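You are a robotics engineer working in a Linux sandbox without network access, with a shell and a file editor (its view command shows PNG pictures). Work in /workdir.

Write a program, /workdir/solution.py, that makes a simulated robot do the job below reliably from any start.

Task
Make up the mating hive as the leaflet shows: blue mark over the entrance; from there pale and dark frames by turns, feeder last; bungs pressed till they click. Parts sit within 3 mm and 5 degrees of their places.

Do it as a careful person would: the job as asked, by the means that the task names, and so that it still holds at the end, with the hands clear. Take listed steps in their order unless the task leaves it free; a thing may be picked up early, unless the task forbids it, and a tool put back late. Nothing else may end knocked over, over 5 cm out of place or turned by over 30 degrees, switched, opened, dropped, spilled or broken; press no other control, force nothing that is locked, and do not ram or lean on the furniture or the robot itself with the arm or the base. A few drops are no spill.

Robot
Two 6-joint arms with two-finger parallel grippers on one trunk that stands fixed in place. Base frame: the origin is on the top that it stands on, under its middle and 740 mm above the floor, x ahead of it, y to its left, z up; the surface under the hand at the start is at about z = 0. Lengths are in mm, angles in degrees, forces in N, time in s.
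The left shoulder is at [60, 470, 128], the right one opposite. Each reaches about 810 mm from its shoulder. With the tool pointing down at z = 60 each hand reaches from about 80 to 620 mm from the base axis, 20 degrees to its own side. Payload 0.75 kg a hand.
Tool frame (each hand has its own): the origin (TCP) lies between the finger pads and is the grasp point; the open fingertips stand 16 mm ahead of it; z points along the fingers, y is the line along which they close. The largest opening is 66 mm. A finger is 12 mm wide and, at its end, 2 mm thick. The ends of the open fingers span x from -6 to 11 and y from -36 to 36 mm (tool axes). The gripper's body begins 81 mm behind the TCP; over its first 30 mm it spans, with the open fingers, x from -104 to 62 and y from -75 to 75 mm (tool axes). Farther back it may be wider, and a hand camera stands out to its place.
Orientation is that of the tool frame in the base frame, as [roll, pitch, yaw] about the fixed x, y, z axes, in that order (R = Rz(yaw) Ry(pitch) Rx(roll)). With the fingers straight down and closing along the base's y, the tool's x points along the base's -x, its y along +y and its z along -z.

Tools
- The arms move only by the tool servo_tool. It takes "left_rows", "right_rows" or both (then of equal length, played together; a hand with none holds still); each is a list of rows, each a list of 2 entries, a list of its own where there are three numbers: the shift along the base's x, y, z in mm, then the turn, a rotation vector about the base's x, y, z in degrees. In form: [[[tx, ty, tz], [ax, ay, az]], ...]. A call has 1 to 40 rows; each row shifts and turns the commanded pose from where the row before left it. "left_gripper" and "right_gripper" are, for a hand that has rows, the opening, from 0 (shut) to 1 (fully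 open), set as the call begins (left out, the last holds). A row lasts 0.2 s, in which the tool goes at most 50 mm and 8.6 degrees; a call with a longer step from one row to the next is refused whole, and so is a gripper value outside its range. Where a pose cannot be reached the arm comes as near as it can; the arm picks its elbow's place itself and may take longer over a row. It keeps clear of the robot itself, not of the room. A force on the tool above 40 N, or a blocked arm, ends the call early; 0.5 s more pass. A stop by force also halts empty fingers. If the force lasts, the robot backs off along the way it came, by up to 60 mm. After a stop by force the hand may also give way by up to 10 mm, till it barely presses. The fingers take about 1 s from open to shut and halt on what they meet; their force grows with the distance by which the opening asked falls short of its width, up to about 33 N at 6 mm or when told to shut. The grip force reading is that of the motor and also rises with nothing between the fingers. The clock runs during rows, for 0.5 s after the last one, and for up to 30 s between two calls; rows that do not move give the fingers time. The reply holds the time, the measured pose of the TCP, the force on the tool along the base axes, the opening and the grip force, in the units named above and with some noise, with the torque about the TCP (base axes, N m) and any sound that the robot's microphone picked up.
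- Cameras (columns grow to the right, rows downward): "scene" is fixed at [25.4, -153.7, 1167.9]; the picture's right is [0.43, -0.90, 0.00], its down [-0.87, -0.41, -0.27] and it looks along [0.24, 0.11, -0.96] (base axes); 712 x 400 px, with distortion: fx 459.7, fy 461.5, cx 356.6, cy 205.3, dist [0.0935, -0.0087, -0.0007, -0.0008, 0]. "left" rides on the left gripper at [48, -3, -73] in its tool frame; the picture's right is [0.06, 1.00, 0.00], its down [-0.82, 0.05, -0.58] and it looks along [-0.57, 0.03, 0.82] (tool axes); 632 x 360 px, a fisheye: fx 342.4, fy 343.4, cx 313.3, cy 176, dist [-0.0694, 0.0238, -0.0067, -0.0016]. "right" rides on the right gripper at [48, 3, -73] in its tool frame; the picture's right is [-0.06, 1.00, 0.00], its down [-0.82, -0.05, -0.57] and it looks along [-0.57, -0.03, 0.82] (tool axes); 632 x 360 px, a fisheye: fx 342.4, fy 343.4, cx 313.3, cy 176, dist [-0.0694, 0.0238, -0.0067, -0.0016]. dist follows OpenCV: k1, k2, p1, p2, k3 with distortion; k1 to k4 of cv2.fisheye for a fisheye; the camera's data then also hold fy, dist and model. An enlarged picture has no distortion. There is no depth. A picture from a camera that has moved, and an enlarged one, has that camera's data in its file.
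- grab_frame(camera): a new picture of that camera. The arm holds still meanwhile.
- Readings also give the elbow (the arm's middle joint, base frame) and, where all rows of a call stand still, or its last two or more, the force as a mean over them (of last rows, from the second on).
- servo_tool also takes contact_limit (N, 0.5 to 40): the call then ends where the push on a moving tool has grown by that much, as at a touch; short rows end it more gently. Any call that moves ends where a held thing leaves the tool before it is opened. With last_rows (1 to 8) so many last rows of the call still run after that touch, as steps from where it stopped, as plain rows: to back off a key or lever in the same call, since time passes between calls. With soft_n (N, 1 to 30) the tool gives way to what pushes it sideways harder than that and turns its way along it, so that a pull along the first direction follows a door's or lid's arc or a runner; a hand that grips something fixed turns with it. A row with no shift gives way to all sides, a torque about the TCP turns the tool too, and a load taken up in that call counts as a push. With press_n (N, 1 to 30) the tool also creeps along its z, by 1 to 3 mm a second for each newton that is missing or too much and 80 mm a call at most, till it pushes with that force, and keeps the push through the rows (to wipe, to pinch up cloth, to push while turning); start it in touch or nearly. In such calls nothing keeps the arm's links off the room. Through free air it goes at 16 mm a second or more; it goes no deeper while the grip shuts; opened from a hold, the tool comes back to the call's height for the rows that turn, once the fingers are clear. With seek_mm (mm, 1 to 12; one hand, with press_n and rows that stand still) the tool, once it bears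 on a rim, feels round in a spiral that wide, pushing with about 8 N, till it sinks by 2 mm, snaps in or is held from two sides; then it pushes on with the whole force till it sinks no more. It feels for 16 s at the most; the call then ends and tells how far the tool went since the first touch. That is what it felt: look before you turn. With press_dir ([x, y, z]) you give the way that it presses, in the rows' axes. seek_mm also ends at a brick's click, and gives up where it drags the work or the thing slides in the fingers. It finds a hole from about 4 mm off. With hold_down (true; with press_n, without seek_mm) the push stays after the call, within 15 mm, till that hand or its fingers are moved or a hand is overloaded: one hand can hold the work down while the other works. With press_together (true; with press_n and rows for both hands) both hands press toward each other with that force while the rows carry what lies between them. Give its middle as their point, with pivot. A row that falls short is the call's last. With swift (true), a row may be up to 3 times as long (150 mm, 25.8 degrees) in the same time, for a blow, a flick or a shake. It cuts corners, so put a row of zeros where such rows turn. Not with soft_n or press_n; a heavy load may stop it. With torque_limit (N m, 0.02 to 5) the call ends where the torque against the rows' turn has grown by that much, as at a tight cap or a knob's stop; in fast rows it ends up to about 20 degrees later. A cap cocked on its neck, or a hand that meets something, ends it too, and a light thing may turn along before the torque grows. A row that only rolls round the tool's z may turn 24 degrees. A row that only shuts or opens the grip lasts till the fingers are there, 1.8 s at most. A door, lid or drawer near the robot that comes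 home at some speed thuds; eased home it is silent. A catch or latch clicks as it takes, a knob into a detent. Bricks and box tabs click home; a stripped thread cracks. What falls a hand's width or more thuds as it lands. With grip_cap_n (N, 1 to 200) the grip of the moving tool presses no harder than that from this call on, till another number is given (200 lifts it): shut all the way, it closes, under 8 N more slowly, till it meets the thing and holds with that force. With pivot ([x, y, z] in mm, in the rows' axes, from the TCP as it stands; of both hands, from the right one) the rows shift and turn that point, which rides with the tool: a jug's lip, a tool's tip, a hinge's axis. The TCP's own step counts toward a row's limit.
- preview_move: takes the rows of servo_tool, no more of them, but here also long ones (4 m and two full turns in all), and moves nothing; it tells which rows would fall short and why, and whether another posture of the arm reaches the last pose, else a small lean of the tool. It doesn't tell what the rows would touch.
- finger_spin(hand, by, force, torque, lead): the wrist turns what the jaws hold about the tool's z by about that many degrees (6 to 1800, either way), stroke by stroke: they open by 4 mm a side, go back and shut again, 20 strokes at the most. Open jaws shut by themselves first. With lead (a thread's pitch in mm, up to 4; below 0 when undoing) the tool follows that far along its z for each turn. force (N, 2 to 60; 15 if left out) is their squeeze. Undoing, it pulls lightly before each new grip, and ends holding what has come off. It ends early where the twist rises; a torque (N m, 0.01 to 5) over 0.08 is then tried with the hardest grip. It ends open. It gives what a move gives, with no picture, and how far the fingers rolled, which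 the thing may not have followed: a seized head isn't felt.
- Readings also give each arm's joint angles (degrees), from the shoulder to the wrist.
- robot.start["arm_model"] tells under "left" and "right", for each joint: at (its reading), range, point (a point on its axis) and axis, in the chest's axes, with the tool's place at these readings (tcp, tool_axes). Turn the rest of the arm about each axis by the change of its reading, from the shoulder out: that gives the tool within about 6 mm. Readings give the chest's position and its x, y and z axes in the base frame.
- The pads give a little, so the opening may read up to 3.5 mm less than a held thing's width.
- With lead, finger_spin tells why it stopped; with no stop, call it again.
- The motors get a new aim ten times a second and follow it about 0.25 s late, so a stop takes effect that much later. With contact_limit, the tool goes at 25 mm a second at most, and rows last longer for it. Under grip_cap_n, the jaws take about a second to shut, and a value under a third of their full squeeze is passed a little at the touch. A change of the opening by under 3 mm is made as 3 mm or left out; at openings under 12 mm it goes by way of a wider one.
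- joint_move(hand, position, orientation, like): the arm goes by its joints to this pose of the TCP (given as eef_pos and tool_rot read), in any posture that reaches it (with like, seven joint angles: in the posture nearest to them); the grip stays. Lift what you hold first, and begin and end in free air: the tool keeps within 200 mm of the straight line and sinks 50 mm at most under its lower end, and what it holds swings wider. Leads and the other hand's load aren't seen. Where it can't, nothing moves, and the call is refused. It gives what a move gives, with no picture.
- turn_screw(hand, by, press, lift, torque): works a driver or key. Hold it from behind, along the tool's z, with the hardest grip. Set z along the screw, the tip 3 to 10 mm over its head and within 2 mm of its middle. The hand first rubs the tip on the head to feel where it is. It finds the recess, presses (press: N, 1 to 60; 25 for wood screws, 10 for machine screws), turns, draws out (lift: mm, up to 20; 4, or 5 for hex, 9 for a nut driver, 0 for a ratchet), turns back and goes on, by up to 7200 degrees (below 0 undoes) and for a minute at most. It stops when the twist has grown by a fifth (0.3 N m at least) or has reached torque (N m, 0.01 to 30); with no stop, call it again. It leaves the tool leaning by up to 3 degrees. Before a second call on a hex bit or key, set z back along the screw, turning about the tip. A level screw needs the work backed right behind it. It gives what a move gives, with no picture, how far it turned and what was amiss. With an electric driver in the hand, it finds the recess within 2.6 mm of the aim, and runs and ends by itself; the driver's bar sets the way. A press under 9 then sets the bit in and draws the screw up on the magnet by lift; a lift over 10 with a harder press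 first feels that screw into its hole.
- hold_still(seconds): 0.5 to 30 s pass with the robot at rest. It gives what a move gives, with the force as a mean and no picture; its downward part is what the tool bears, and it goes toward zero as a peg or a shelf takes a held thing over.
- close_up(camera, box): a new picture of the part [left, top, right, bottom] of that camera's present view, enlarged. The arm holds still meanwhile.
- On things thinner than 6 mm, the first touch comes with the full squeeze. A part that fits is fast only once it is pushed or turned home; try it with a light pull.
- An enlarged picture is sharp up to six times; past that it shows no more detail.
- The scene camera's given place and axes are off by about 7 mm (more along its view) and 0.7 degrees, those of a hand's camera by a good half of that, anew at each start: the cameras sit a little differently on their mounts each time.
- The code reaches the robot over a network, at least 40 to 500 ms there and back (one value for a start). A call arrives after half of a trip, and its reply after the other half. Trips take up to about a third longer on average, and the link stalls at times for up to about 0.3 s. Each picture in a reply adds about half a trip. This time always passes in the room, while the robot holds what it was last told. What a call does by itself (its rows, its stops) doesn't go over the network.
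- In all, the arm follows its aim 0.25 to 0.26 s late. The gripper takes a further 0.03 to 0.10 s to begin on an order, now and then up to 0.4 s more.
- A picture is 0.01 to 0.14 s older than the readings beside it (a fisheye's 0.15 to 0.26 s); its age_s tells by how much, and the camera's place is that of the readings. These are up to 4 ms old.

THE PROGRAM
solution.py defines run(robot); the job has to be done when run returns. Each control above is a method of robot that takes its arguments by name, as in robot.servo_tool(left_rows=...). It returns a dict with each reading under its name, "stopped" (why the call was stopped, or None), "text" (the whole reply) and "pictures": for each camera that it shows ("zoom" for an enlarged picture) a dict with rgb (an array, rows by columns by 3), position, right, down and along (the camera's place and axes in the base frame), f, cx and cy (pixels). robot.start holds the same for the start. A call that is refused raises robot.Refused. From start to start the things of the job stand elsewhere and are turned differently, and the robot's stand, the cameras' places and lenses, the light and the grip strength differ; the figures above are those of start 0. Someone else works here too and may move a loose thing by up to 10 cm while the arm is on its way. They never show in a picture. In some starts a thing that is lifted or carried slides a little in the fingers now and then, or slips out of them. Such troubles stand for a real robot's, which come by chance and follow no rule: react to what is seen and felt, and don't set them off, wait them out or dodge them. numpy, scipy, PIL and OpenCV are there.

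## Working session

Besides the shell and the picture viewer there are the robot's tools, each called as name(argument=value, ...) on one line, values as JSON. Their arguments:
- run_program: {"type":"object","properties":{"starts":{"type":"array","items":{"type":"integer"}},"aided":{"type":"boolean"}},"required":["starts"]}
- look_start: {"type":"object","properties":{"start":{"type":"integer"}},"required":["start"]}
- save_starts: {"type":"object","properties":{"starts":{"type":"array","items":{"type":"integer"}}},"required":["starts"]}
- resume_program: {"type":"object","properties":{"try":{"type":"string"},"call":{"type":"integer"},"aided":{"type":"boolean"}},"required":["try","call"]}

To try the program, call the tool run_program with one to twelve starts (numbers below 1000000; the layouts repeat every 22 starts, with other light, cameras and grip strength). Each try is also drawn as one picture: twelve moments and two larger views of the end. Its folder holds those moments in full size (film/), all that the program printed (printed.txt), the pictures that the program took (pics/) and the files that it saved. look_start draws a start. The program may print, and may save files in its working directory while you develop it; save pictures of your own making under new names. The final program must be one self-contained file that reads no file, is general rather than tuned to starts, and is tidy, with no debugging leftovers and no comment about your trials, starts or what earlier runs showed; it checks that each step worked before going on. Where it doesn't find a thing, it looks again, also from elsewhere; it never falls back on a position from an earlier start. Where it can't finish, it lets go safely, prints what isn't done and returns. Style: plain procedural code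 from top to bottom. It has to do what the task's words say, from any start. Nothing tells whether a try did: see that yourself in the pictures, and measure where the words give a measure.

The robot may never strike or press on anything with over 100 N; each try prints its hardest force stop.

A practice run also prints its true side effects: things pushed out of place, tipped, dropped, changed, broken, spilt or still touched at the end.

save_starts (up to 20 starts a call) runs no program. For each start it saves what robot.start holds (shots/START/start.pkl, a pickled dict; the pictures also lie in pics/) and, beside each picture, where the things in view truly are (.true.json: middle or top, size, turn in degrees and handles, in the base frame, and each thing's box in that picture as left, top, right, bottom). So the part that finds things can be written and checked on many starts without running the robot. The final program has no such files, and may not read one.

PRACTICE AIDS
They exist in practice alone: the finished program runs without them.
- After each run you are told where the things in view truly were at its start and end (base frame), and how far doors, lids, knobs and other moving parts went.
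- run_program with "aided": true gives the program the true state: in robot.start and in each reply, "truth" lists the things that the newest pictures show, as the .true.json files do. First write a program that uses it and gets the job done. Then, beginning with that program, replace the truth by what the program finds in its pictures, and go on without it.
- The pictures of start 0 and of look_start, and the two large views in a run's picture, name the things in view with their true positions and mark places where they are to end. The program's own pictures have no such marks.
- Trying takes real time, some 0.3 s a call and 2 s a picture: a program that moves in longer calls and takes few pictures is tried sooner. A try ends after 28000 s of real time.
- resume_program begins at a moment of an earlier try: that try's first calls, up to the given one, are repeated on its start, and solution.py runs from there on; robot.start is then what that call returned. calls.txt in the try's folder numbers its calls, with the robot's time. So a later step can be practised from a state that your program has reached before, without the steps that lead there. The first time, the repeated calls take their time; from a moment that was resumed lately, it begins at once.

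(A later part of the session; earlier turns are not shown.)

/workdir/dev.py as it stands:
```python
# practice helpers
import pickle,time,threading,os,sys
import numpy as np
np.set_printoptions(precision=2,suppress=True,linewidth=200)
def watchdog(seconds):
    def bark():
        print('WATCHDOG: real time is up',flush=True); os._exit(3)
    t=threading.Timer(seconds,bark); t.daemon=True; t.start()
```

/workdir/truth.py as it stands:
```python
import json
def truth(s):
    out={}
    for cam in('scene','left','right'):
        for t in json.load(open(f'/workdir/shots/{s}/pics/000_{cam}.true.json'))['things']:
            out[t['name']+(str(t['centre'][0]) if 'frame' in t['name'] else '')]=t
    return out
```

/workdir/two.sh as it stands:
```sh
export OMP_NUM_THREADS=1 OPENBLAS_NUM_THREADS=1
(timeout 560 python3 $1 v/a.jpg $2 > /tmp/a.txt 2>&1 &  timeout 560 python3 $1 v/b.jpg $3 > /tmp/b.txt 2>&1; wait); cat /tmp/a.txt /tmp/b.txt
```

```bash
cd /workdir && cat src/j_work.py src/k_job.py; cat t16.py; cat devworld.py
```

```text
# ---------------------------------------------------------------------------
# Taking a part up and setting it down.
# ---------------------------------------------------------------------------

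def backed(at, by=APPROACH):
    return at @ pose((0, 0, -by))


def turned_like(part, at, other):
    """Of the poses in which a part looks as it does at this one, the nearest to another."""
    return min(at @ part.likenesses, key=lambda alike: gap(alike, other)[1])


def distrust(job, thing):
    """Has a part looked for again, as it may have been seen in error."""
    thing.false_places.append(carry(thing.at, thing.kind.middle))
    del job.things[thing.name]


def post_watcher(job, move):
    """Moves the other arm out of the way, to where it can watch the part being set down. Returns it if it can."""
    thing, arm, other = move.thing, move.arm, job.arms[OTHER[move.arm.hand]]
    stations = [shifted(move.hand, (0, 0, thing.kind.mouth + 6)), shifted(move.hand, (0, 0, thing.kind.lift + 20)), backed(move.hand)]
    if not arm.held:
        stations += [thing.at @ move.grasp, backed(thing.at @ move.grasp), shifted(thing.at @ move.grasp, (0, 0, move.lift))]
    avoid = sum((arm_shapes(arm, joints_to(arm, at)[0])[:4] for at in stations), [])
    sights = [(thing.form, shifted(move.place, (0, 0, thing.kind.mouth + 6)))]
    joints = viewpoint(job, other, sights, avoid, (move.hand @ arm.mount)[:3, 2])
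    goal = REST_JOINTS if joints is None else joints
    if goal is not other.joints:
        if apart(arm_shapes(other, goal), arm_shapes(arm), 70) < 60:
            travel(job, arm, REST_JOINTS)
        travel(job, other, goal)
    return None if joints is None else other


def check_hold(arm, width):
    if not max(width - 4, width / 2) < arm.width < width + 5:
        raise Mishap(f"the {arm.hand} hand doesn't hold the part")


def approach(job, move):
    """Brings the hand near the part and finds it there anew. Returns False if the move has to be planned again."""
    thing, arm, planned = move.thing, move.arm, move.thing.at
    travel(job, arm, joints_to(arm, backed(planned @ move.grasp))[0])
    view = hand_view(job, arm)
    if not (thing.fallen and examine(job, [view], thing, 1.5, 1.5)) and not locate(job, view, thing, 130, 0.27):
        distrust(job, thing)
        return False
    thing.at = turned_like(thing.kind, thing.at, planned)
    if thing.form["drums"]:
        swing = Rotation.align_vectors([thing.at[:3, 2]], [planned[:3, 2]])[0].as_matrix()
        thing.at[:3, :3] = swing @ planned[:3, :3]
    shift, turn = gap(thing.at @ move.grasp, planned @ move.grasp)
    return shift < 8 and turn < 6


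def take(job, move):
    """Grips the part and lifts it."""
    thing, arm, goal = move.thing, move.arm, move.thing.at @ move.grasp
    set_opening(job, arm, opening_for(move.width, move.tight))
    glide(job, arm, backed(goal, 22), 16)
    settle(job, arm, backed(goal, 22), within=(1.5, 1.5, 3))
    glide(job, arm, goal, 8)
    settle(job, arm, goal, within=(1, 1, 1))
    set_opening(job, arm, 0)
    check_hold(arm, move.width)
    slip = inverse(hand_at(arm)) @ goal
    arm.held, arm.held_width, thing.home, thing.fallen = thing, arm.width, thing.at, False
    arm.grip = pose(slip[:3, 3] * (1, 0, 1)) @ inverse(move.like_grasp)
    glide(job, arm, shifted(hand_at(arm), (0, 0, move.lift)), 12)
    check_hold(arm, move.width)


def line_up(job, move, watcher, offset, within):
    """Looks at the held part, and brings it to this offset from its place."""
    arm = move.arm
    check_hold(arm, arm.held_width)
    examine_held(job, arm, watcher)
    if max(gap(move.place @ inverse(arm.grip), move.hand)) > 9:
        raise Mishap(f"the {arm.held.name} has slid in the fingers")
    settle(job, arm, shifted(move.place @ inverse(arm.grip), offset), carry(arm.grip, arm.held.kind.middle), within)


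def lower(job, arm, goal, height):
    """Lowers the held part step by step from that height until it lags behind, and returns how far it stays above the goal."""
    middle, aside = carry(arm.grip, arm.held.kind.middle), np.zeros(2)
    for aim in np.linspace(height, 0, int(height / 6) + 2)[1:]:
        glide(job, arm, shifted(goal, (*aside, aim)), 6, free=False)
        miss = carry(hand_at(arm), middle) - carry(goal, middle)
        if miss[2] > aim + 6:
            break
        aside = np.clip(aside - 0.4 * miss[:2], -2, 2)
    else:
        bear_down(job, arm, [3])
    return hand_at(arm)[2, 3] - goal[2, 3]


def seat(job, arm, place):
    """Sticks a held bung into its hole; any other part, which may have some play, is slid to the middle of its place."""
    if arm.held.form["drums"]:
        bear_down(job, arm, (6, 10, 14))
    else:
        middle = carry(arm.grip, arm.held.kind.middle)
        miss = carry(hand_at(arm), middle) - carry(place, arm.held.kind.middle)
        settle(job, arm, shifted(hand_at(arm), -miss * (1, 1, 0)), middle, (0.9, 0.9, 3), free=False)


def let_go(job, arm):
    """Opens the fingers a little with the arm at ease, and draws them back."""
    arm.held.at, at = hand_at(arm) @ arm.grip, hand_at(arm)
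    relax(job, arm)
    arm.held = None
    set_opening(job, arm, opening_for(arm.width))
    glide(job, arm, backed(at), 14)


def put(job, move, watcher):
    """Carries the held part to its place, lines it up by sight, lowers it and lets go. Where it catches, it is tried a little aside."""
    arm, thing = move.arm, move.arm.held
    part, low = thing.kind, thing.kind.mouth + 6
    travel(job, arm, joints_to(arm, shifted(move.hand, (0, 0, part.lift)))[0])
    if part.lift > low + 24:
        line_up(job, move, watcher, (0, 0, part.lift), (2, 2, 4))
    for aside in ((0, 0), (0, 0), (0, 0.8), (0, -0.8), (1, 0), (-1, 0)):
        glide(job, arm, shifted(move.place @ inverse(arm.grip), (*aside, low)), 14)
        line_up(job, move, watcher, (*aside, low - 1), (0.5, 0.5, 3))
        proud = lower(job, arm, shifted(move.place @ inverse(arm.grip), (*aside, 0)), low - 1)
        if proud < (2.5 if move.last and not thing.form["drums"] else 7):
            if move.last:
                seat(job, arm, move.place)
            return let_go(job, arm)
    raise Mishap(f"the {thing.name} doesn't go down into its place")


def press_home(job, arm, bung, place):
    """Presses a bung that stands in its hole with the shut fingertips, which also draw it upright, until it clicks."""
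    turn, top = hand_at(arm)[:3, :3], carry(bung.at, (0, 0, 22))
    tip = min((FINGERTIP + (side, 0, 0) for side in (-4, 4)), key=lambda corner: turn[2] @ corner)
    touch = pose(top - turn @ tip, turn)
    set_opening(job, arm, 0)
    glide(job, arm, shifted(touch, (0, 0, 10)), 14)
    settle(job, arm, shifted(touch, (0, 0, 6)), within=(2, 2, 3))
    glide(job, arm, touch, 5, free=False)
    bear_down(job, arm, (4, 6, 8, 10, *range(12, 50, 3)), tip, (carry(place, (0, 0, 22)) - top)[:2])
    relax(job, arm)
    glide(job, arm, backed(shifted(touch, (0, 0, 10))), 14)


# ---------------------------------------------------------------------------
# The job.
# ---------------------------------------------------------------------------

def begin(robot):
    job = SimpleNamespace(robot=robot, arms={hand: new_arm(hand) for hand in OTHER}, things={}, balances={}, clicks=0, mark_seen=False,
                          parts={name: new_thing(name, *step[:2]) for name, step in STEPS.items()},
                          scene_lens=make_view(robot.start["pictures"]["scene"]))
    job.scene_camera = job.scene_lens["given"]
    take_readings(job, robot.start)
    for hand, arm in job.arms.items():
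        view = make_view(robot.start["pictures"][hand])
        arm.given_mount, arm.order = inverse(read_tool(robot.start, hand)) @ view["given"], arm.joints + arm.lead.mean(0)
        find_mount(arm, [view])
    return job


def survey(job):
    """Finds the board, and the parts that the scene camera shows plainly."""
    for arm in job.arms.values():
        travel(job, arm, PARKED_JOINTS)
        sync_order(job, arm)
    for heading in (-35, 5, 45):
        for arm in job.arms.values():
            travel(job, arm, np.r_[heading, PARKED_JOINTS[1:]])
        view = scene_view(job)
        if find_board(job, view):
            break
    else:
        raise Mishap("can't find the hive's floor")
    search_view(job, view, job.parts.values(), 0.3)


def place_of(job, thing):
    support, offset = STEPS[thing.name][2:]
    return job.things[support].at @ pose(offset)


def stands_proud(job, thing):
    """How far a bung stands above its seat; infinitely far for anything but a bung in its hole."""
    (x, y, z), upright = (inverse(place_of(job, thing)) @ thing.at)[:3, 3], thing.at[2, 2] > np.cos(20 * DEG)
    return z if thing.form["drums"] and np.hypot(x, y) < 3 and -3 < z < 8 and upright else np.inf


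def in_place(job, thing):
    """Whether a part is in its place; the first tries are judged the most strictly. A bung has to have clicked, or to sit flush for all presses."""
    leeway, middle = min(1.3 + 0.3 * thing.tries, 2.4), pose(thing.kind.middle)
    if thing.form["drums"]:
        return stands_proud(job, thing) < (leeway - 0.5 if job.clicks else 0.6) and (job.clicks or thing.tries > 3)
    shift, turn = gap(thing.at @ middle, turned_like(thing.kind, place_of(job, thing), thing.at) @ middle)
    return shift < leeway and turn < 3


def inspect(job, thing, arm, watcher):
    """Finds a part that a hand has just left; seated, unless another pose fits clearly better. If it isn't there, it counts as lost."""
    views = two_views(job, arm, watcher)
    score = examine(job, views, thing, 2.5, 2.5)
    if not (score or locate(job, views[0], thing, 130, 0.27)):
        del job.things[thing.name]
        return False
    loose, seat = thing.at, turned_like(thing.kind, place_of(job, thing), thing.at)
    if score and not thing.form["drums"] and max(gap(loose, seat)) < 7:
        thing.at = seat
        if examine(job, views, thing, (0.6, 0.6, 0.3), (0.2, 0.2, 0.5)) < score - 0.12:
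            thing.at = loose
    return True


def in_the_way(job, thing):
    """The loose part that keeps the hands from bringing this one to its place, if there is one."""
    loose = [other for other in job.parts.values() if not (other is thing or other.done or other.hangs)]
    cleared = SimpleNamespace(**dict(vars(job), things=dict(job.things)))
    for other in sorted(loose, key=lambda other: apart([(thing.form, thing.at)], [(other.form, other.at)], 500))[:3]:
        del cleared.things[other.name]
        if plan_move(cleared, thing, [place_of(job, thing)]):
            return other
    return None


def next_move(job, thing):
    """The next move toward a part's place; failing that, one that frees a hand or clears the way, or else a tight one."""
    held = next((arm.held for arm in job.arms.values() if arm.held), None)
    move = plan_move(job, thing, [place_of(job, thing)]) if held is None or held is thing else None
    other = None if move else held or in_the_way(job, thing)
    if other:
        spots = [at for at in resting_places(job, other) if other is thing or apart([(other.form, at)], [(thing.form, thing.at)], 80) > 70]
        move = plan_move(job, other, spots)
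    return move if move or held else plan_move(job, thing, [place_of(job, thing)], tight=True)


def look_closer(job, thing):
    """Finds a part anew from a hand's camera."""
    for arm in job.arms.values():
        for view in () if arm.held else views_of(job, arm, [carry(thing.at, thing.kind.middle)], 2):
            if locate(job, view, thing, 130, 0.27):
                return


def advance(job, thing):
    """Makes one move toward a part's place, or presses it home. Returns whether it is then seen to be in place."""
    seek(job, list(job.parts.values()))
    move = next_move(job, thing)
    if not move:
        if not holder_of(job, thing):
            look_closer(job, thing)
        raise Mishap(f"no hand can bring the {thing.name} to its place")
    arm, watcher, moved = move.arm, post_watcher(job, move), move.thing
    if not arm.held and moved is thing and stands_proud(job, thing) < np.inf:
        travel(job, arm, joints_to(arm, backed(move.hand))[0])
        if not inspect(job, thing, arm, watcher) or stands_proud(job, thing) == np.inf:
            return False
        press_home(job, arm, thing, place_of(job, thing))
    else:
        moved.setbacks.append(move.hold)
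        if not arm.held:
            if not approach(job, move):
                moved.setbacks.pop()
                return False
            job.clicks = 0
            take(job, move)
        put(job, move, watcher)
    thing.tries += moved is thing and move.last
    return inspect(job, moved, arm, watcher) and moved is thing and in_place(job, thing)


def recover(job):
    """After a mishap: a part that has left the fingers counts as lost, and a hand that is near something draws back."""
    take_readings(job, job.robot.hold_still(seconds=1))
    for arm in job.arms.values():
        if arm.held and arm.width < arm.held_width / 2:
            job.things.pop(arm.held.name).at = hand_at(arm) @ arm.grip
            arm.held = None
        with suppress(Mishap, job.robot.Refused):
            if room_around(job, arm, arm.joints) < 15:
                if not arm.held:
                    set_opening(job, arm, opening_for(max(arm.width, 20)))
                glide(job, arm, shifted(hand_at(arm), (0, 0, arm.held.kind.lift)) if arm.held else backed(hand_at(arm), 40), free=False)
            sync_order(job, arm)


def install(job, thing):
    """Brings one part to its place, trying again after whatever goes wrong on the way."""
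    job.clicks, troubles = 0, []
    for _ in range(16):
        try:
            if advance(job, thing):
                thing.done, thing.firm = True, thing.form is BODY or thing.form is COVER
                return
        except (Mishap, job.robot.Refused) as mishap:
            troubles.append(str(mishap))
            recover(job)
            if troubles.count(str(mishap)) > 3:
                raise
            if troubles.count(str(mishap)) > 1 and thing.name in job.things and not any(arm.held for arm in job.arms.values()):
                distrust(job, thing)
    raise Mishap(f"the {thing.name} doesn't come to sit in its place")


def stand_down(job):
    """Sets down whatever a hand still holds, where it came from or else right below, and brings both arms to rest."""
    for arm in job.arms.values():
        with suppress(Mishap, job.robot.Refused):
            move = arm.held and plan_move(job, arm.held, [arm.held.home])
            if move:
                put(job, move, None)
        with suppress(Mishap, job.robot.Refused):
            if arm.held:
                height = carry(hand_at(arm) @ arm.grip, arm.held.form["corners"])[:, 2].min()
                lower(job, arm, shifted(hand_at(arm), (0, 0, -height)), height)
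                let_go(job, arm)
    for arm in job.arms.values():
        with suppress(Mishap, job.robot.Refused):
            travel(job, arm, REST_JOINTS)


def run(robot):
    job, steps = begin(robot), list(STEPS)
    try:
        survey(job)
        calibrate(job)
        while steps:
            install(job, job.parts[steps[0]])
            steps.pop(0)
    except (Mishap, robot.Refused) as mishap:
        print(f"Not done: {', '.join(steps)} ({mishap}).")
    stand_down(job)
import dev,pickle,sys,time
from devworld import *
import hive
class Rob:
    def preview_move(s,**k): return {'text':'ok'}
def desc(h):
    z=h[:3,2]; return f"lean {np.degrees(np.arccos(-z[2])):.0f}@{np.degrees(np.arctan2(z[1],z[0])):.0f} roll {np.degrees(np.arcsin(h[2,1])):.0f} cam{'under' if h[2,0]<0 else 'top'}"
for s in map(int,sys.argv[1:]):
    job=SimpleNamespace(robot=Rob(),arms={h:new_arm(h) for h in OTHER},things=world(s))
    job.parts={n:t for n,t in job.things.items() if t.kind}
    for t in job.parts.values(): t.done=False
    st=pickle.load(open(f'shots/{s}/start.pkl','rb'))
    for h,a in job.arms.items():
        a.joints=a.order=REST_JOINTS.copy(); v=make_view(st['pictures'][h]); a.lens=v; a.mount=inverse(read_tool(st,h))@v['given']
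    F=job.things['floor'].at; B=F@pose((16,0,26.5)); C=B@pose((0,0,93))
    steps=[('block',F@pose((-81.5,0,12))),('body',B),('feeder',B@pose((78,0,12)))]+[(f'dark frame {i+1}',B@pose((HIVE_SLOTS[1+2*i],0,12))) for i in range(3)]+[(f'pale frame {i+1}',B@pose((HIVE_SLOTS[2*i],0,12))) for i in range(3)]+[('cover',C),('small bung',C@pose((-40,0,5))),('big bung',C@pose((62,0,5))),('roof',C@pose((0,0,14.5)))]
    print('start',s); hive.place_of=lambda job,t:dict(steps)[t.name]
    for name,goal in steps:
        if name not in job.things: continue
        th=job.things[name]
        for i in range(5 if len(sys.argv)<=4 or 'frame' not in name else 0):
            t0=time.time()
            try: m=next_move(job,th)
            except Mishap as e: print('  FAIL',e,round(time.time()-t0,1)); break
            t=m.thing; last=m.last and t is th
            if len(sys.argv)<=4 or not last or i or name=="block": print('  ',t.name,m.arm.hand,'w',m.width,'tip',carry(m.grasp,FINGERTIP).round(),desc(t.at@m.grasp),'->',desc(m.hand),'spare',joints_to(m.arm,shifted(m.hand,(0,0,t.kind.lift)))[1].round(),'palm',round(apart([(PALM,t.at@m.grasp)],obstacles(job,but=[t.name]),40)),round(apart([(PALM,m.hand)],obstacles(job,but=[t.name]),40)),'' if last else (m.place[:3,3].round().tolist(),m.place[:3,2].round().tolist(),round(yaw_of(m.place))),round(time.time()-t0,1))
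            t.at=t.home=m.place
            if last: break
        th.at=goal; th.done=True
# things from the saved truth (practice only)
from hive import *
from truth import truth
import numpy as np
def new_thing(name,kind,at,form=None,firm=False):
    k=KINDS.get(kind); return SimpleNamespace(name=name,kind=k,form=form or k.form,at=at,home=at,firm=firm,hangs=kind=='frame',setbacks=[],false_places=[])
def world(s,T=None):
    T=T or truth(s); out={}
    c=lambda n:np.array(T[n]['centre'])
    b=c('hive work board')*(1,1,0) if 'hive work board' in T else np.array([375,0,0.])
    out['board']=new_thing('board',None,pose(b),BOARD,True); out['floor']=new_thing('floor',None,pose(b+(-1,0,9)),FLOOR,True)
    for name,kind,tn in(('block','block','entrance block'),('body','body','hive body'),('cover','cover','hive inner cover'),('roof','roof','hive roof'),('big bung','big bung','feed bung'),('small bung','small bung','queen cell bung')):
        if tn not in T: continue
        t=T[tn]; R=spin('z',t['yaw']+90)
        if name=='block': R=R@(spin('y',90) if t['tilt']>45 else spin('x',t['tilt']*np.sign(R[0,1])))
        if 'bung' in name: R=R@spin('y',t['tilt'])
        out[name]=new_thing(name,kind,pose(c(tn)-R@KINDS[kind].middle,R))
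    n={'dark':0,'pale':0}
    for x,col in zip(RACK_SLOTS,'dark pale dark feeder pale dark pale'.split()):
        name=col if col=='feeder' else f'{col} frame {n[col]+1}'; n[col]=n.get(col,0)+1
        out[name]=new_thing(name,'frame',pose(b+(x,RACK_Y,12.5)))
    return out
```

```bash
cd /workdir && sed -i 's/setbacks=\[\],false_places=\[\])/setbacks=[],false_places=[],fallen=False)/' devworld.py && sed -i "s/            t=m.thing; last=/            if not m: print('  NONE',name); break\n            t=m.thing; last=/" t16.py && ls shots && (timeout 500 ./two.sh t16.py "0 1 2 3 4 5 6 7 8 9" "10 11 12 13 14 15 16 17 18 19" | cut -c1-190 | head -120)
```

```text
0
1
10
11
12
13
14
15
16
17
18
19
2
3
4
5
6
7
8
9timeout: failed to run command ‘./two.sh’: Permission denied
```

```bash
cd /workdir && cat two.sh; (timeout 550 bash two.sh t16.py "0 1 2 3 4 5 6 7 8 9" "10 11 12 13 14 15 16 17 18 19" | cut -c1-170 | head -120)
```

```text
export OMP_NUM_THREADS=1 OPENBLAS_NUM_THREADS=1
(timeout 560 python3 $1 v/a.jpg $2 > /tmp/a.txt 2>&1 &  timeout 560 python3 $1 v/b.jpg $3 > /tmp/b.txt 2>&1; wait); cat /tmp/a.txt /tmp/b.txt
Traceback (most recent call last):
  File "/workdir/t16.py", line 8, in <module>
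    for s in map(int,sys.argv[1:]):
             ~~~^^^^^^^^^^^^^^^^^^
ValueError: invalid literal for int() with base 10: 'v/a.jpg'
Traceback (most recent call last):
  File "/workdir/t16.py", line 8, in <module>
    for s in map(int,sys.argv[1:]):
             ~~~^^^^^^^^^^^^^^^^^^
ValueError: invalid literal for int() with base 10: 'v/b.jpg'
```

```bash
cd /workdir && export OMP_NUM_THREADS=1 OPENBLAS_NUM_THREADS=1; (timeout 560 python3 t16.py 0 1 2 3 4 5 6 7 8 9 > /tmp/a.txt 2>&1 & timeout 560 python3 t16.py 10 11 12 13 14 15 16 17 18 19 > /tmp/b.txt 2>&1; wait); cat /tmp/a.txt /tmp/b.txt | cut -c1-175
```

```text
start 0
   block left w 12 tip [ 0. -1.  4.] lean 18@-18 roll 0 camunder -> lean 10@-90 roll 0 camunder spare 48.0 palm 40 21  0.2
start 1
   block left w 12 tip [0. 1. 4.] lean 18@29 roll 0 camunder -> lean 10@-90 roll 0 camunder spare 48.0 palm 32 21  0.3
   small bung left w 24.0 tip [ 2.  1. 14.] lean 40@170 roll 0 camtop -> lean 50@0 roll 0 camunder spare 127.0 palm 22 19 ([244.0, 150.0, 20.0], [1.0, 0.0, 0.0], 0) 2.3
   small bung left w 24.0 tip [ 3.  0. 13.] lean 40@180 roll 0 camtop -> lean 50@-90 roll 0 camunder spare 86.0 palm 31 18  0.1
start 2
   block left w 12 tip [ 1. -1.  6.] lean 18@-35 roll 15 camunder -> lean 10@-90 roll 0 camunder spare 48.0 palm 23 21  0.7
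start 3
   block left w 12 tip [1. 1. 5.] lean 14@5 roll 10 camtop -> lean 10@-90 roll 0 camtop spare 50.0 palm 18 23  0.6
   body left w 5 tip [  0. -62.  81.] lean 0@0 roll 0 camtop -> lean 0@0 roll 0 camtop spare 152.0 palm 40 40 ([275.0, 270.0, 9.0], [0.0, 0.0, 1.0], 150) 1.2
   body left w 5 tip [ 3. 62. 81.] lean 15@150 roll 0 camtop -> lean 15@-0 roll 0 camtop spare 27.0 palm 40 40  0.0
start 4
   block left w 12 tip [ 1. -0.  6.] lean 15@-0 roll 15 camtop -> lean 0@0 roll 0 camtop spare 15.0 palm 18 39  0.9
start 5
   block left w 12 tip [-1.  1.  5.] lean 14@-17 roll 10 camunder -> lean 10@-90 roll 0 camunder spare 48.0 palm 18 21  0.3
   big bung left w 32.0 tip [ 4. -0. 17.] lean 7@-179 roll 0 camtop -> lean 10@120 roll 0 camtop spare 122.0 palm 25 30 ([480.0, 341.0, 24.0], [-0.0, 1.0, 0.0], -123) 3.9
   big bung left w 32.0 tip [-3.  0. 13.] lean 50@-60 roll 0 camunder -> lean 40@-60 roll 0 camtop spare 5.0 palm 22 29  0.2
start 6
   block left w 12 tip [ 1. -0.  6.] lean 15@-0 roll 15 camtop -> lean 0@0 roll 0 camtop spare 15.0 palm 18 39  0.9
start 7
   block left w 12 tip [-0. -0.  4.] lean 0@0 roll 0 camtop -> lean 0@0 roll 0 camtop spare 58.0 palm 24 40  0.0
start 8
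   block left w 12 tip [1. 0. 6.] lean 15@-0 roll 15 camtop -> lean 0@0 roll 0 camtop spare 58.0 palm 18 39  0.6
start 9
   body left w 5 tip [-1. 62. 81.] lean 5@180 roll 0 camtop -> lean 5@90 roll 0 camtop spare 142.0 palm 40 40 ([95.0, 190.0, 0.0], [0.0, 0.0, 1.0], -90) 2.7
   block left w 12 tip [-0. -1.  4.] lean 10@-91 roll 0 camunder -> lean 10@-90 roll 0 camunder spare 48.0 palm 40 40  0.1
start 10
   block left w 12 tip [1. 0. 6.] lean 15@-23 roll 15 camtop -> lean 0@0 roll 0 camtop spare 32.0 palm 19 38  0.6
start 11
   block left w 12 tip [0. 1. 4.] lean 10@-75 roll 0 camunder -> lean 10@-90 roll 0 camunder spare 48.0 palm 23 21  0.1
start 12
   block left w 14 tip [ 1. 24.  7.] lean 30@-87 roll 0 camunder -> lean 60@-120 roll -0 camtop spare 65.0 palm 24 23 ([101.0, -214.0, 52.0], [-1.0, 1.0, 0.0], 60) 11.8
   block right w 12 tip [1. 3. 7.] lean 50@-15 roll -0 camtop -> lean 40@30 roll 0 camunder spare 82.0 palm 40 24 ([155.0, -130.0, 0.0], [0.0, 0.0, 1.0], -60) 6.9
   block right w 12 tip [-0.  0.  4.] lean 0@0 roll 0 camtop -> lean 0@0 roll 0 camtop spare 100.0 palm 20 34  0.1
start 13
   block left w 12 tip [-0. -1.  4.] lean 18@-19 roll 0 camunder -> lean 10@-90 roll 0 camunder spare 48.0 palm 40 21  0.1
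start 14
   block left w 12 tip [-1. -0.  6.] lean 15@-17 roll 15 camtop -> lean 0@0 roll 0 camtop spare 15.0 palm 19 39  0.9
start 15
   block left w 12 tip [-0. -1.  4.] lean 18@14 roll 0 camunder -> lean 10@-90 roll 0 camunder spare 48.0 palm 36 21  0.2
start 16
   block left w 12 tip [ 1. -0.  6.] lean 15@-0 roll 15 camtop -> lean 0@0 roll 0 camtop spare 15.0 palm 18 39  0.9
start 17
   block left w 12 tip [-1.  1.  6.] lean 18@10 roll 15 camunder -> lean 10@-90 roll 0 camunder spare 48.0 palm 22 21  0.3
start 18
   block left w 12 tip [ 1. -1.  5.] lean 10@-67 roll 10 camunder -> lean 10@-90 roll 0 camunder spare 48.0 palm 17 21  0.2
start 19
   block left w 12 tip [0. 0. 4.] lean 0@0 roll 0 camtop -> lean 0@0 roll 0 camtop spare 77.0 palm 22 39  0.0
```

run_program(starts=[46,53,78,61], aided=true)

```text
start 46: the program ran to its end; ended at 2306 s after 954 calls; force stops 0; side effects: none; picture: runs/038_start46/film.png
truly, at the start (base frame, mm): entrance block middle [229.0, 189.0, 16.0], turned -91.0 degrees; hive body middle [405.0, 125.0, 59.0], turned -90.0 degrees; pale wax frame middle [417.0, -225.0, 56.0], turned -90.0 degrees; dark comb frame middle [249.0, -225.0, 56.0], turned -90.0 degrees; pale wax frame middle [291.0, -225.0, 56.0], turned -90.0 degrees; dark comb frame middle [333.0, -225.0, 56.0], turned -90.0 degrees; pale wax frame middle [501.0, -225.0, 56.0], turned -90.0 degrees; dark comb frame middle [459.0, -225.0, 56.0], turned -90.0 degrees; frame feeder middle [375.0, -225.0, 56.0], turned -90.0 degrees; hive inner cover middle [417.0, 329.0, 23.0], turned -11.0 degrees; hive roof middle [498.0, -433.0, 29.0], turned 142.0 degrees; feed bung middle [237.0, 429.0, 11.0], turned -102.0 degrees; queen cell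 bung middle [172.0, 320.0, 11.0], turned 73.0 degrees; hive floor middle [374.0, -50.0, 28.0], turned -90.0 degrees; hive work board middle [375.0, -50.0, 40.0], turned -90.0 degrees; hive leaflet middle [669.0, -59.0, 133.0], turned -87.0 degrees
truly, at the end (base frame, mm): entrance block middle [294.0, -49.0, 28.0], turned 90.0 degrees; hive body middle [391.0, -49.0, 86.0], turned -90.0 degrees; hive inner cover middle [391.0, -49.0, 147.0], turned -90.0 degrees; hive roof middle [390.0, -49.0, 167.0], turned 90.0 degrees; feed bung middle [453.0, -49.0, 148.0], turned -41.0 degrees
['entrance block ok2', 'feeder ok2', 'dark frame 1: no hand can bring the dark fra', 'pale frame 1 ok3', 'pale frame 2 ok2', 'roof ok2'] 2090

start 53: the program ran to its end; ended at 3644 s after 1497 calls; force stops 0; side effects: none; picture: runs/038_start53/film.png
truly, at the start (base frame, mm): entrance block middle [283.0, 126.0, 16.0], turned -91.0 degrees; hive body middle [405.0, 125.0, 59.0], turned -90.0 degrees; pale wax frame middle [417.0, -225.0, 56.0], turned -90.0 degrees; dark comb frame middle [249.0, -225.0, 56.0], turned -90.0 degrees; pale wax frame middle [291.0, -225.0, 56.0], turned -90.0 degrees; dark comb frame middle [333.0, -225.0, 56.0], turned -90.0 degrees; pale wax frame middle [501.0, -225.0, 56.0], turned -90.0 degrees; dark comb frame middle [459.0, -225.0, 56.0], turned -90.0 degrees; frame feeder middle [375.0, -225.0, 56.0], turned -90.0 degrees; hive inner cover middle [471.0, 361.0, 23.0], turned 121.0 degrees; hive roof middle [477.0, -390.0, 32.0], turned 85.0 degrees; feed bung middle [265.0, 283.0, 20.0], turned 74.0 degrees; queen cell bung middle [201.0, 409.0, 11.0], turned 118.0 degrees; hive floor middle [374.0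, -50.0, 28.0], turned -90.0 degrees; hive work board middle [375.0, -50.0, 40.0], turned -90.0 degrees; hive leaflet middle [668.0, -72.0, 133.0], turned -91.0 degrees
truly, at the end (base frame, mm): entrance block middle [294.0, -49.0, 28.0], turned 90.0 degrees; hive body middle [392.0, -50.0, 86.0], turned -90.0 degrees; pale wax frame middle [418.0, -225.0, 56.0], turned -90.0 degrees; hive inner cover middle [392.0, -50.0, 148.0], turned -90.0 degrees; hive roof middle [392.0, -49.0, 168.0], turned 89.0 degrees
['entrance block ok3', 'feeder ok3', 'dark frame 1: no hand can bring the dark fra', 'pale frame 1: no hand can bring the pale fra', 'pale frame 2: the right arm has no clear way', 'inner cover ok4', 'roof ok2'] 3575

start 78: the program ran to its end; ended at 3111 s after 1234 calls; force stops 0; side effects: hv frame1 was dropped, not set down; hv feeder was dropped, not set down; hv roof was dropped, not set down; picture: runs/038_start78/film.png
truly, at the start (base frame, mm): entrance block middle [194.0, 153.0, 6.0], turned -87.0 degrees; hive body middle [405.0, 125.0, 59.0], turned -90.0 degrees; pale wax frame middle [417.0, -225.0, 56.0], turned -90.0 degrees; dark comb frame middle [249.0, -225.0, 56.0], turned -90.0 degrees; pale wax frame middle [291.0, -225.0, 56.0], turned -90.0 degrees; dark comb frame middle [333.0, -225.0, 56.0], turned -90.0 degrees; pale wax frame middle [501.0, -225.0, 56.0], turned -90.0 degrees; dark comb frame middle [459.0, -225.0, 56.0], turned -90.0 degrees; frame feeder middle [375.0, -225.0, 56.0], turned -90.0 degrees; hive inner cover middle [357.0, 356.0, 22.0], turned -5.0 degrees; hive roof middle [396.0, -432.0, 32.0], turned -7.0 degrees; feed bung middle [75.0, 311.0, 11.0], turned -32.0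 degrees; queen cell bung middle [116.0, 260.0, 11.0], turned 95.0 degrees; hive floor middle [374.0, -50.0, 28.0], turned -90.0 degrees; hive work board middle [375.0, -50.0, 40.0], turned -90.0 degrees; hive leaflet middle [682.0, -44.0, 133.0], turned -90.0 degrees
truly, at the end (base frame, mm): entrance block middle [294.0, -50.0, 28.0], turned -90.0 degrees; hive body middle [390.0, -52.0, 86.0], turned -90.0 degrees; hive inner cover middle [390.0, -52.0, 148.0], turned -90.0 degrees; hive roof middle [389.0, -52.0, 168.0], turned -91.0 degrees; feed bung middle [451.0, -52.0, 148.0], turned -110.0 degrees; queen cell bung middle [350.0, -52.0, 149.0], turned -53.0 degrees
['entrance block ok5', 'feeder ok2', 'dark frame 1: no hand can bring the dark fra', 'pale frame 1: no hand can bring the pale fra', 'pale frame 2 ok2', 'yellow bung ok3', 'red bung ok3', 'roof ok2'] 2960

start 61: the program ran to its end; ended at 1957 s after 864 calls; force stops 0; side effects: none; picture: runs/038_start61/film.png
truly, at the start (base frame, mm): entrance block middle [246.0, 158.0, 16.0], turned 134.0 degrees; hive body middle [405.0, 125.0, 59.0], turned -90.0 degrees; pale wax frame middle [417.0, -225.0, 56.0], turned -90.0 degrees; dark comb frame middle [249.0, -225.0, 56.0], turned -90.0 degrees; pale wax frame middle [291.0, -225.0, 56.0], turned -90.0 degrees; dark comb frame middle [333.0, -225.0, 56.0], turned -90.0 degrees; pale wax frame middle [501.0, -225.0, 56.0], turned -90.0 degrees; dark comb frame middle [459.0, -225.0, 56.0], turned -90.0 degrees; frame feeder middle [375.0, -225.0, 56.0], turned -90.0 degrees; hive inner cover middle [478.0, 332.0, 23.0], turned 154.0 degrees; hive roof middle [409.0, -427.0, 32.0], turned -76.0 degrees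; feed bung middle [174.0, 316.0, 11.0], turned 114.0 degrees; queen cell bung middle [154.0, 256.0, 11.0], turned -84.0 degrees; hive floor middle [374.0, -50.0, 28.0], turned -90.0 degrees; hive work board middle [375.0, -50.0, 40.0], turned -90.0 degrees; hive leaflet middle [661.0, -55.0, 133.0], turned -93.0 degrees
truly, at the end (base frame, mm): entrance block middle [294.0, -50.0, 28.0], turned 90.0 degrees; hive body middle [390.0, -51.0, 86.0], turned -90.0 degrees; frame feeder middle [467.0, -51.0, 91.0], turned 90.0 degrees; hive inner cover middle [390.0, -51.0, 147.0], turned -90.0 degrees; hive roof middle [391.0, -50.0, 167.0], turned 90.0 degrees; feed bung middle [352.0, -16.0, 153.0], turned 152.0 degrees; queen cell bung middle [350.0, -51.0, 147.0], turned 76.0 degrees
['entrance block ok3', 'feeder ok2', 'dark frame 1 ok3', 'dark frame 2 ok3', 'pale frame 2 ok3', 'yellow bung ok4', 'red bung: the right arm has no clear way'] 1709
```

```bash
cd /workdir; ls runs | tail -5; for s in 46 61; do echo == $s; grep -E "PLAN|DONE|MISHAP|STOP|SOUND|none|OFF|DROP|FALLEN|GAVEUP|tight" runs/038_start$s/log.txt | cut -c1-190; done
```

```text
037_start79
038_start46
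038_start53
038_start61
038_start78
== 46
[ 151 c57] PLAN29 entrance block left  w 12 tip [ 1. -1.  6.] roll 15 lean 18>10@-88 camunder goal [282.6 -47.9  21.6]
[ 171 c67] DROP entrance block 0.09 [217. 167.  74.]
[ 172 c70] MISHAP let go on purpose @ ['advance', 'put']
[ 242 c100] FALLEN entrance block [39, 40, 41, 42, 43, 44, 45] ([221.0, 167.0, 17.0], 'tilt', 1)
[ 244 c100] PLAN46 entrance block left  w 12 tip [1. 0. 6.] roll 14 lean 14>0@-4 camtop goal [282.6 -47.9  21.6]
[ 309 c131] DONE entrance block 2 [-0.4 -0.2 -0.1] [ 0.  -0.  -0.1]
[ 309 c131] PLAN51 body left  w 5 tip [ 6. 63. 82.] roll 0 lean 30>30@1 camtop goal [379.1 -46.5  36.3]
[ 355 c157] DONE body 1 [ 0.5 -0.  -0.3] [ 0.1 -0.1 -0.2]
[ 355 c157] PLAN57 feeder right  w 31.6 tip [ 3. -0. 75.] roll 0 lean 35>35@1 camtop goal [457.5 -45.6  48.4]
[ 375 c172] DROP feeder 0.19 [ 385. -189.  202.]
[ 376 c173]    SOUND thud
[ 378 c175] MISHAP let go on purpose @ ['advance', 'put']
[ 424 c199] FALLEN feeder [64, 65, 66, 67] ([366.0, -222.0, 56.0], 'tilt', 1)
[ 424 c199] PLAN68 feeder right  w 31.6 tip [ 2. -0. 75.] roll -0 lean 31>30@1 camtop goal [457.5 -45.6  48.4]
[ 486 c236] DONE feeder 2 [-0.2 -0.6 -0.2] [ 0.1 -0.2 -0. ]
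[ 486 c236] PLAN74 dark frame 1 right  w 31.6 tip [-1.  0. 74.] roll 0 lean 10>10@1 camtop goal [327.5 -47.1  47.8]
[ 511 c247] DROP dark frame 1 0.73 [314. -97. 200.]
[ 513 c248]    SOUND thud
[ 514 c250] MISHAP let go on purpose @ ['advance', 'put']
[ 579 c278] FALLEN dark frame 1 [84, 85, 86, 87, 88, 89, 90] ([321.0, -52.0, 73.0], 'tilt', 79)
[ 580 c278] PLAN91 dark frame 1 none
[ 580 c278] PLAN92 dark frame 1 none
[ 581 c278] PLAN93 dark frame 1 none
[ 581 c278] PLAN94 dark frame 1 none
[ 582 c278]    tight
[ 582 c278] PLAN95 dark frame 1 none
[ 608 c282] MISHAP no hand can bring the dark frame 1 to its place @ ['advance']
[ 611 c285] PLAN100 dark frame 1 none
[ 612 c285] PLAN101 dark frame 1 none
[ 612 c285] PLAN102 dark frame 1 none
[ 613 c285] PLAN103 dark frame 1 none
[ 613 c285]    tight
[ 613 c285] PLAN104 dark frame 1 none
[ 627 c289] MISHAP no hand can bring the dark frame 1 to its place @ ['advance']
[ 699 c320] FALLEN dark frame 1 [116, 117, 118, 119, 120, 121, 122] ([321.0, -52.0, 74.0], 'tilt', 79)
[ 699 c320] PLAN123 dark frame 1 none
[ 700 c320] PLAN124 dark frame 1 none
[ 700 c320] PLAN125 dark frame 1 none
[ 701 c320] PLAN126 dark frame 1 none
[ 702 c320]    tight
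[ 702 c320] PLAN127 dark frame 1 none
[ 737 c326] MISHAP no hand can bring the dark frame 1 to its place @ ['advance']
[ 815 c357] FALLEN dark frame 1 [141, 142, 143, 144, 145, 146, 147] False
[ 826 c357] PLAN149 dark frame 1 right  w 31.6 tip [-2. -0. 74.] roll 3 lean 14>20@1 camtop goal [327.5 -47.1  47.8]
[ 911 c386] FALLEN dark frame 1 [159, 160, 161, 162, 163, 164, 165] False
[1132 c438] FALLEN dark frame 1 [199, 200, 201, 202, 203, 204, 205] ([321.0, -52.0, 74.0], 'tilt', 79)
[1133 c438] PLAN206 dark frame 1 none
[1133 c438] PLAN207 dark frame 1 none
[1134 c438] PLAN208 dark frame 1 none
[1135 c438] PLAN209 dark frame 1 none
[1135 c438]    tight
[1135 c438] PLAN210 dark frame 1 none
[1160 c442] MISHAP no hand can bring the dark frame 1 to its place @ ['advance']
[1163 c445] GAVEUP dark frame 1 no hand can bring the dark frame 1 to its place
[1167 c447] PLAN215 dark frame 2 right  w 31.6 tip [-2. -0. 74.] roll 0 lean 20>20@1 camtop goal [379.5 -46.5  48. ]
[1231 c487] DONE dark frame 2 1 [-0.6 -0.  -0.1] [ 0.1  0.1 -0.2]
[1231 c487] PLAN223 dark frame 3 right  w 31.6 tip [ 3. -0. 75.] roll 0 lean 30>30@1 camtop goal [431.5 -45.9  48.2]
[1285 c525] DONE dark frame 3 1 [ 0.3  0.9 -0.2] [ 0.  -0.3  0.4]
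[1285 c525] PLAN230 pale frame 1 right  w 31.6 tip [-0.  0. 74.] roll 0 lean 0>0@29 camunder goal [301.5 -47.4  47.7]
[1308 c535] DROP pale frame 1 0.74 [306. -92. 202.]
[1312 c538] MISHAP let go on purpose @ ['advance', 'put']
[1378 c567] FALLEN pale frame 1 [240, 241, 242, 243, 244, 245, 246] ([306.0, -84.0, 174.0], 'tilt', 15)
[1389 c569] PLAN247 pale frame 1 right  w 31.6 tip [ 3.  0. 75.] roll 15 lean 34>30@150 camtop REST [  86.7 -211.    -2. ]
[1430 c602] PLAN252 pale frame 1 right  w 31.6 tip [-0.  0. 74.] roll 1 lean 5>5@2 camunder goal [301.5 -47.4  47.7]
[1492 c641] DONE pale frame 1 3 [-1.1 -0.3 -0.2] [-0.   0.   0.2]
[1492 c641] PLAN259 pale frame 2 right  w 31.6 tip [-1. -0. 74.] roll 0 lean 15>15@1 camtop goal [353.5 -46.8  47.9]
[1514 c653] DROP pale frame 2 0.98 [354. -51. 190.]
[1517 c656] MISHAP let go on purpose @ ['advance', 'put']
[1590 c686] FALLEN pale frame 2 [269, 270, 271, 272, 273, 274, 275] ([355.0, -48.0, 95.0], 'tilt', 3)
[1590 c686] PLAN276 pale frame 2 right  w 31.6 tip [-2. -0. 74.] roll 3 lean 22>20@1 camtop goal [353.5 -46.8  47.9]
[1648 c720] DONE pale frame 2 2 [ 0.5  0.4 -0.3] [-0.   0.   0.1]
[1648 c720] PLAN282 pale frame 3 right  w 31.6 tip [ 2. -0. 74.] roll 0 lean 25>25@1 camtop goal [405.5 -46.2  48.1]
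[1700 c754] DONE pale frame 3 1 [-0.5  0.1 -0.3] [-0.  -0.2  0. ]
[1700 c754] PLAN289 inner cover left  w 8 tip [ 4. 61. 19.] roll 1 lean 27>30@1 camtop goal [379.2 -46.7 129. ]
[1740 c778] DONE inner cover 1 [ 0.  -0.   0.2] [ 0.  -0.   0.1]
[1741 c779] PLAN295 yellow bung left  w 24.0 tip [ 0.  2. 12.] roll 0 lean 30>30@-89 camtop goal [339.2 -47.2 136.1]
[1806 c814] PLAN300 yellow bung right  w 24.0 tip [ 1. -0. 12.] roll 0 lean 11>10@60 camunder goal [339.2 -47.2 136.1]
[1828 c828]    SOUND snap
[1836 c833] DONE yellow bung 2 [-0.1 -0.1 -0.6] [ 0.8  1.1 -0.1]
[1837 c834] PLAN303 red bung left  w 32.0 tip [-2. -3. 13.] roll 0 lean 45>45@-59 camtop goal [441.2 -45.9 136.5]
[1902 c865] PLAN308 red bung right  w 32.0 tip [ 1. -1. 12.] roll -2 lean 19>20@60 camunder goal [441.2 -45.9 136.5]
[1927 c879]    SOUND snap
[1936 c884] DONE red bung 2 [-0.5 -0.2  0.4] [ 2.   1.4 -0.3]
[1936 c884] PLAN311 roof right  w 19 tip [ 3. -0. 29.] roll -4 lean 20>20@1 camtop goal [379.2 -46.7 144.2]
[1969 c897] DROP roof 0.78 [ 400. -135.  228.]
[1972 c900] MISHAP let go on purpose @ ['advance', 'put']
[2022 c923] FALLEN roof [318, 319, 320, 321] ([393.0, -183.0, 122.0], 'tilt', 47)
[2022 c923] PLAN322 roof right  w 19 tip [-5.  0. 31.] roll -26 lean 26>40@1 camtop goal [379.2 -46.7 144.2]
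[2083 c952] DONE roof 2 [-0.3 -0.1  0.5] [-0.2 -0.2  0.3]
== 61
[ 115 c38] PLAN19 entrance block left  w 12 tip [ 1. -1.  5.] roll 10 lean 14>10@-89 camunder goal [304.4 -51.   21.5]
[ 124 c42] PLAN22 entrance block left  w 12 tip [  1. -25.   5.] roll 19 lean 19>0@19 camunder goal [304.4 -51.   21.5]
[ 132 c45] PLAN25 entrance block left  w 12 tip [ 1. -1.  6.] roll 15 lean 18>10@-89 camunder goal [304.4 -51.   21.5]
[ 182 c74] DONE entrance block 3 [-0.2  0.2  0. ] [-0.1 -0.  -0. ]
[ 182 c74] PLAN31 body left  w 5 tip [ 6. 62. 82.] roll 0 lean 30>30@0 camtop goal [400.8 -50.3  36.2]
[ 230 c104] DONE body 1 [-0.3 -0.1 -0.4] [-0.  -0.1 -0.1]
[ 230 c104] PLAN37 feeder right  w 31.6 tip [ 3. -0. 75.] roll 0 lean 35>35@0 camtop goal [478.5 -50.   48.2]
[ 249 c114] DROP feeder 0.06 [ 396. -213.  201.]
[ 251 c117] MISHAP let go on purpose @ ['advance', 'put']
[ 299 c141] FALLEN feeder [44, 45, 46, 47] ([378.0, -231.0, 89.0], 'tilt', 53)
[ 299 c141] PLAN48 feeder right  w 31.6 tip [-3. -0. 75.] roll 20 lean 28>30@0 camtop goal [478.5 -50.   48.2]
[ 369 c178] DONE feeder 2 [-0.5 -0.  -0.2] [ 0.1 -0.1  0.1]
[ 369 c178] PLAN54 dark frame 1 right  w 31.6 tip [-1.  0. 74.] roll 0 lean 10>10@0 camtop goal [348.5 -50.7  47.7]
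[ 390 c190] DROP dark frame 1 0.06 [ 269. -220.  162.]
[ 392 c193] MISHAP let go on purpose @ ['advance', 'put']
[ 446 c218] FALLEN dark frame 1 [62, 63, 64, 65, 66] False
[ 454 c218] PLAN68 dark frame 1 right  w 31.6 tip [-1.  0. 74.] roll -4 lean 12>15@0 camtop goal [348.5 -50.7  47.7]
[ 473 c221] PLAN71 dark frame 1 right  w 31.6 tip [-1. -0. 74.] roll -0 lean 15>15@0 camtop goal [348.5 -50.7  47.7]
[ 530 c252] DONE dark frame 1 3 [-0.4 -0.4 -0. ] [ 0.1  0.  -0.3]
[ 530 c252] PLAN78 dark frame 2 right  w 31.6 tip [-2.  0. 74.] roll 0 lean 20>20@0 camtop goal [400.5 -50.4  47.9]
[ 549 c263] DROP dark frame 2 0.18 [ 363. -202.  161.]
[ 554 c266] MISHAP let go on purpose @ ['advance', 'put']
[ 601 c290] FALLEN dark frame 2 [85, 86, 87, 88] ([375.0, -216.0, 63.0], 'tilt', 79)
[ 609 c292] PLAN89 dark frame 2 right  w 13.8 tip [  0. -39.  29.] roll -0 lean 29>50@30 camtop REST [ 107.2 -212.8   -2. ]
[ 666 c325] PLAN94 dark frame 2 right  w 31.6 tip [ 2.  0. 74.] roll 0 lean 25>25@0 camtop goal [400.5 -50.4  47.9]
[ 735 c367] DONE dark frame 2 3 [-0.2  0.   0.1] [-0.   0.  -0.1]
[ 736 c367] PLAN101 dark frame 3 right  w 31.6 tip [ 3. -0. 75.] roll 0 lean 30>30@0 camtop goal [452.5 -50.1  48.1]
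[ 791 c406] DONE dark frame 3 1 [-0.1 -0.2 -0. ] [ 0.1 -0.2  0.2]
[ 791 c406] PLAN108 pale frame 1 right  w 31.6 tip [-0. -0. 74.] roll 0 lean 0>0@6 camunder goal [322.5 -50.8  47.6]
[ 864 c458] DONE pale frame 1 1 [-0.3  0.5 -0.1] [-0.1  0.   0.1]
[ 864 c458] PLAN116 pale frame 2 right  w 31.6 tip [-1.  0. 74.] roll 0 lean 10>10@0 camtop goal [374.5 -50.5  47.8]
[ 872 c462] PLAN119 pale frame 2 right  w 31.6 tip [-1.  0. 74.] roll -0 lean 10>10@0 camtop goal [374.5 -50.5  47.8]
[ 893 c471] DROP pale frame 2 0.96 [377. -53. 186.]
[ 896 c474] MISHAP let go on purpose @ ['advance', 'put']
[ 988 c506] FALLEN pale frame 2 [129, 130, 131, 132, 133, 134, 135] ([377.0, -52.0, 95.0], 'tilt', 4)
[ 988 c506] PLAN136 pale frame 2 right  w 31.6 tip [ 2.  0. 74.] roll 4 lean 26>25@0 camtop goal [374.5 -50.5  47.8]
[1049 c541] DONE pale frame 2 3 [-0.6 -0.2 -0.2] [ 0.  -0.2  0.1]
[1049 c541] PLAN142 pale frame 3 right  w 31.6 tip [ 2. -0. 74.] roll 0 lean 25>25@0 camtop goal [426.5 -50.3  48. ]
[1102 c578] DONE pale frame 3 1 [-0.1  0.3 -0.1] [-0.  -0.1  0.2]
[1102 c578] PLAN149 inner cover left  w 8 tip [ 5. 61. 20.] roll -0 lean 43>40@0 camtop goal [400.2 -50.4 128.9]
[1170 c615] DONE inner cover 1 [-0.5  0.   0.4] [0.  0.1 0.3]
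[1172 c616] PLAN155 yellow bung left  w 24.0 tip [ 2.  1. 12.] roll 0 lean 30>30@-89 camtop goal [359.7 -50.9 136.2]
[1189 c626] DROP yellow bung 0.48 [259. 111.  96.]
[1191 c629] MISHAP let go on purpose @ ['advance', 'put']
[1267 c659] FALLEN yellow bung [165, 166, 167, 168, 169, 170, 171] False
[1273 c659] PLAN173 yellow bung left  w 24.0 tip [ 2. -0. 14.] roll 0 lean 45>45@30 camtop REST [314.5 263.3  20.4]
[1326 c684] PLAN178 yellow bung left  w 24.0 tip [-3.  0. 13.] roll 0 lean 41>50@1 camunder goal [359.7 -50.9 136.2]
[1393 c715] PLAN183 yellow bung right  w 24.0 tip [ 0.  1. 12.] roll 0 lean 9>10@60 camunder goal [359.7 -50.9 136.2]
[1420 c734]    SOUND snap
[1429 c739] DONE yellow bung 4 [-0.3 -0.1 -0.5] [ 0.9  1.  -0.4]
[1429 c740] PLAN186 red bung left  w 32.0 tip [ 2.  3. 13.] roll -0 lean 45>45@-59 camtop goal [461.7 -49.8 136.4]
[1451 c752] DROP red bung 0.87 [397. -30. 197.]
[1454 c755] MISHAP let go on purpose @ ['advance', 'put']
[1521 c785] FALLEN red bung [196, 197, 198, 199, 200, 201, 202] ([361.0, -17.0, 154.0], 'tilt', 179)
[1544 c785] PLAN203 red bung right  w 32.0 tip [-2. -1. 13.] roll -1 lean 51>40@60 camunder REST [259.3 138.9  24.3]
[1574 c796] MISHAP the right arm has no clear way @ ['advance', 'put', 'travel', 'route']
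[1581 c799] PLAN205 red bung right held w 30.1 tip [-189.   18.  146.] roll 0 lean 40>40@60 camunder REST [259.3 138.9  24.3]
[1586 c799] MISHAP the right arm has no clear way @ ['advance', 'put', 'travel', 'route']
[1593 c802] PLAN206 red bung right held w 30.1 tip [-189.   18.  146.] roll 0 lean 40>40@60 camunder REST [259.3 138.9  24.3]
[1596 c802] MISHAP the right arm has no clear way @ ['advance', 'put', 'travel', 'route']
[1602 c805] PLAN207 red bung right held w 30.1 tip [-189.   18.  146.] roll 0 lean 40>40@60 camunder REST [259.3 138.9  24.3]
[1606 c805] MISHAP the right arm has no clear way @ ['advance', 'put', 'travel', 'route']
[1611 c808] GAVEUP red bung the right arm has no clear way
[1611 c808] PLAN208 red bung right held w 30.1 tip [-2. -1. 14.] roll -0 lean 51>51@85 camtop goal [361.6 -17.5 164. ]
[1637 c824] PLAN210 roof right  w 19 tip [-3. -0. 29.] roll -0 lean 20>20@0 camtop goal [400.2 -50.5 144.1]
[1702 c862] DONE roof 1 [ 0.9 -0.3  0.6] [-0.4 -0.1 -0.2]
```

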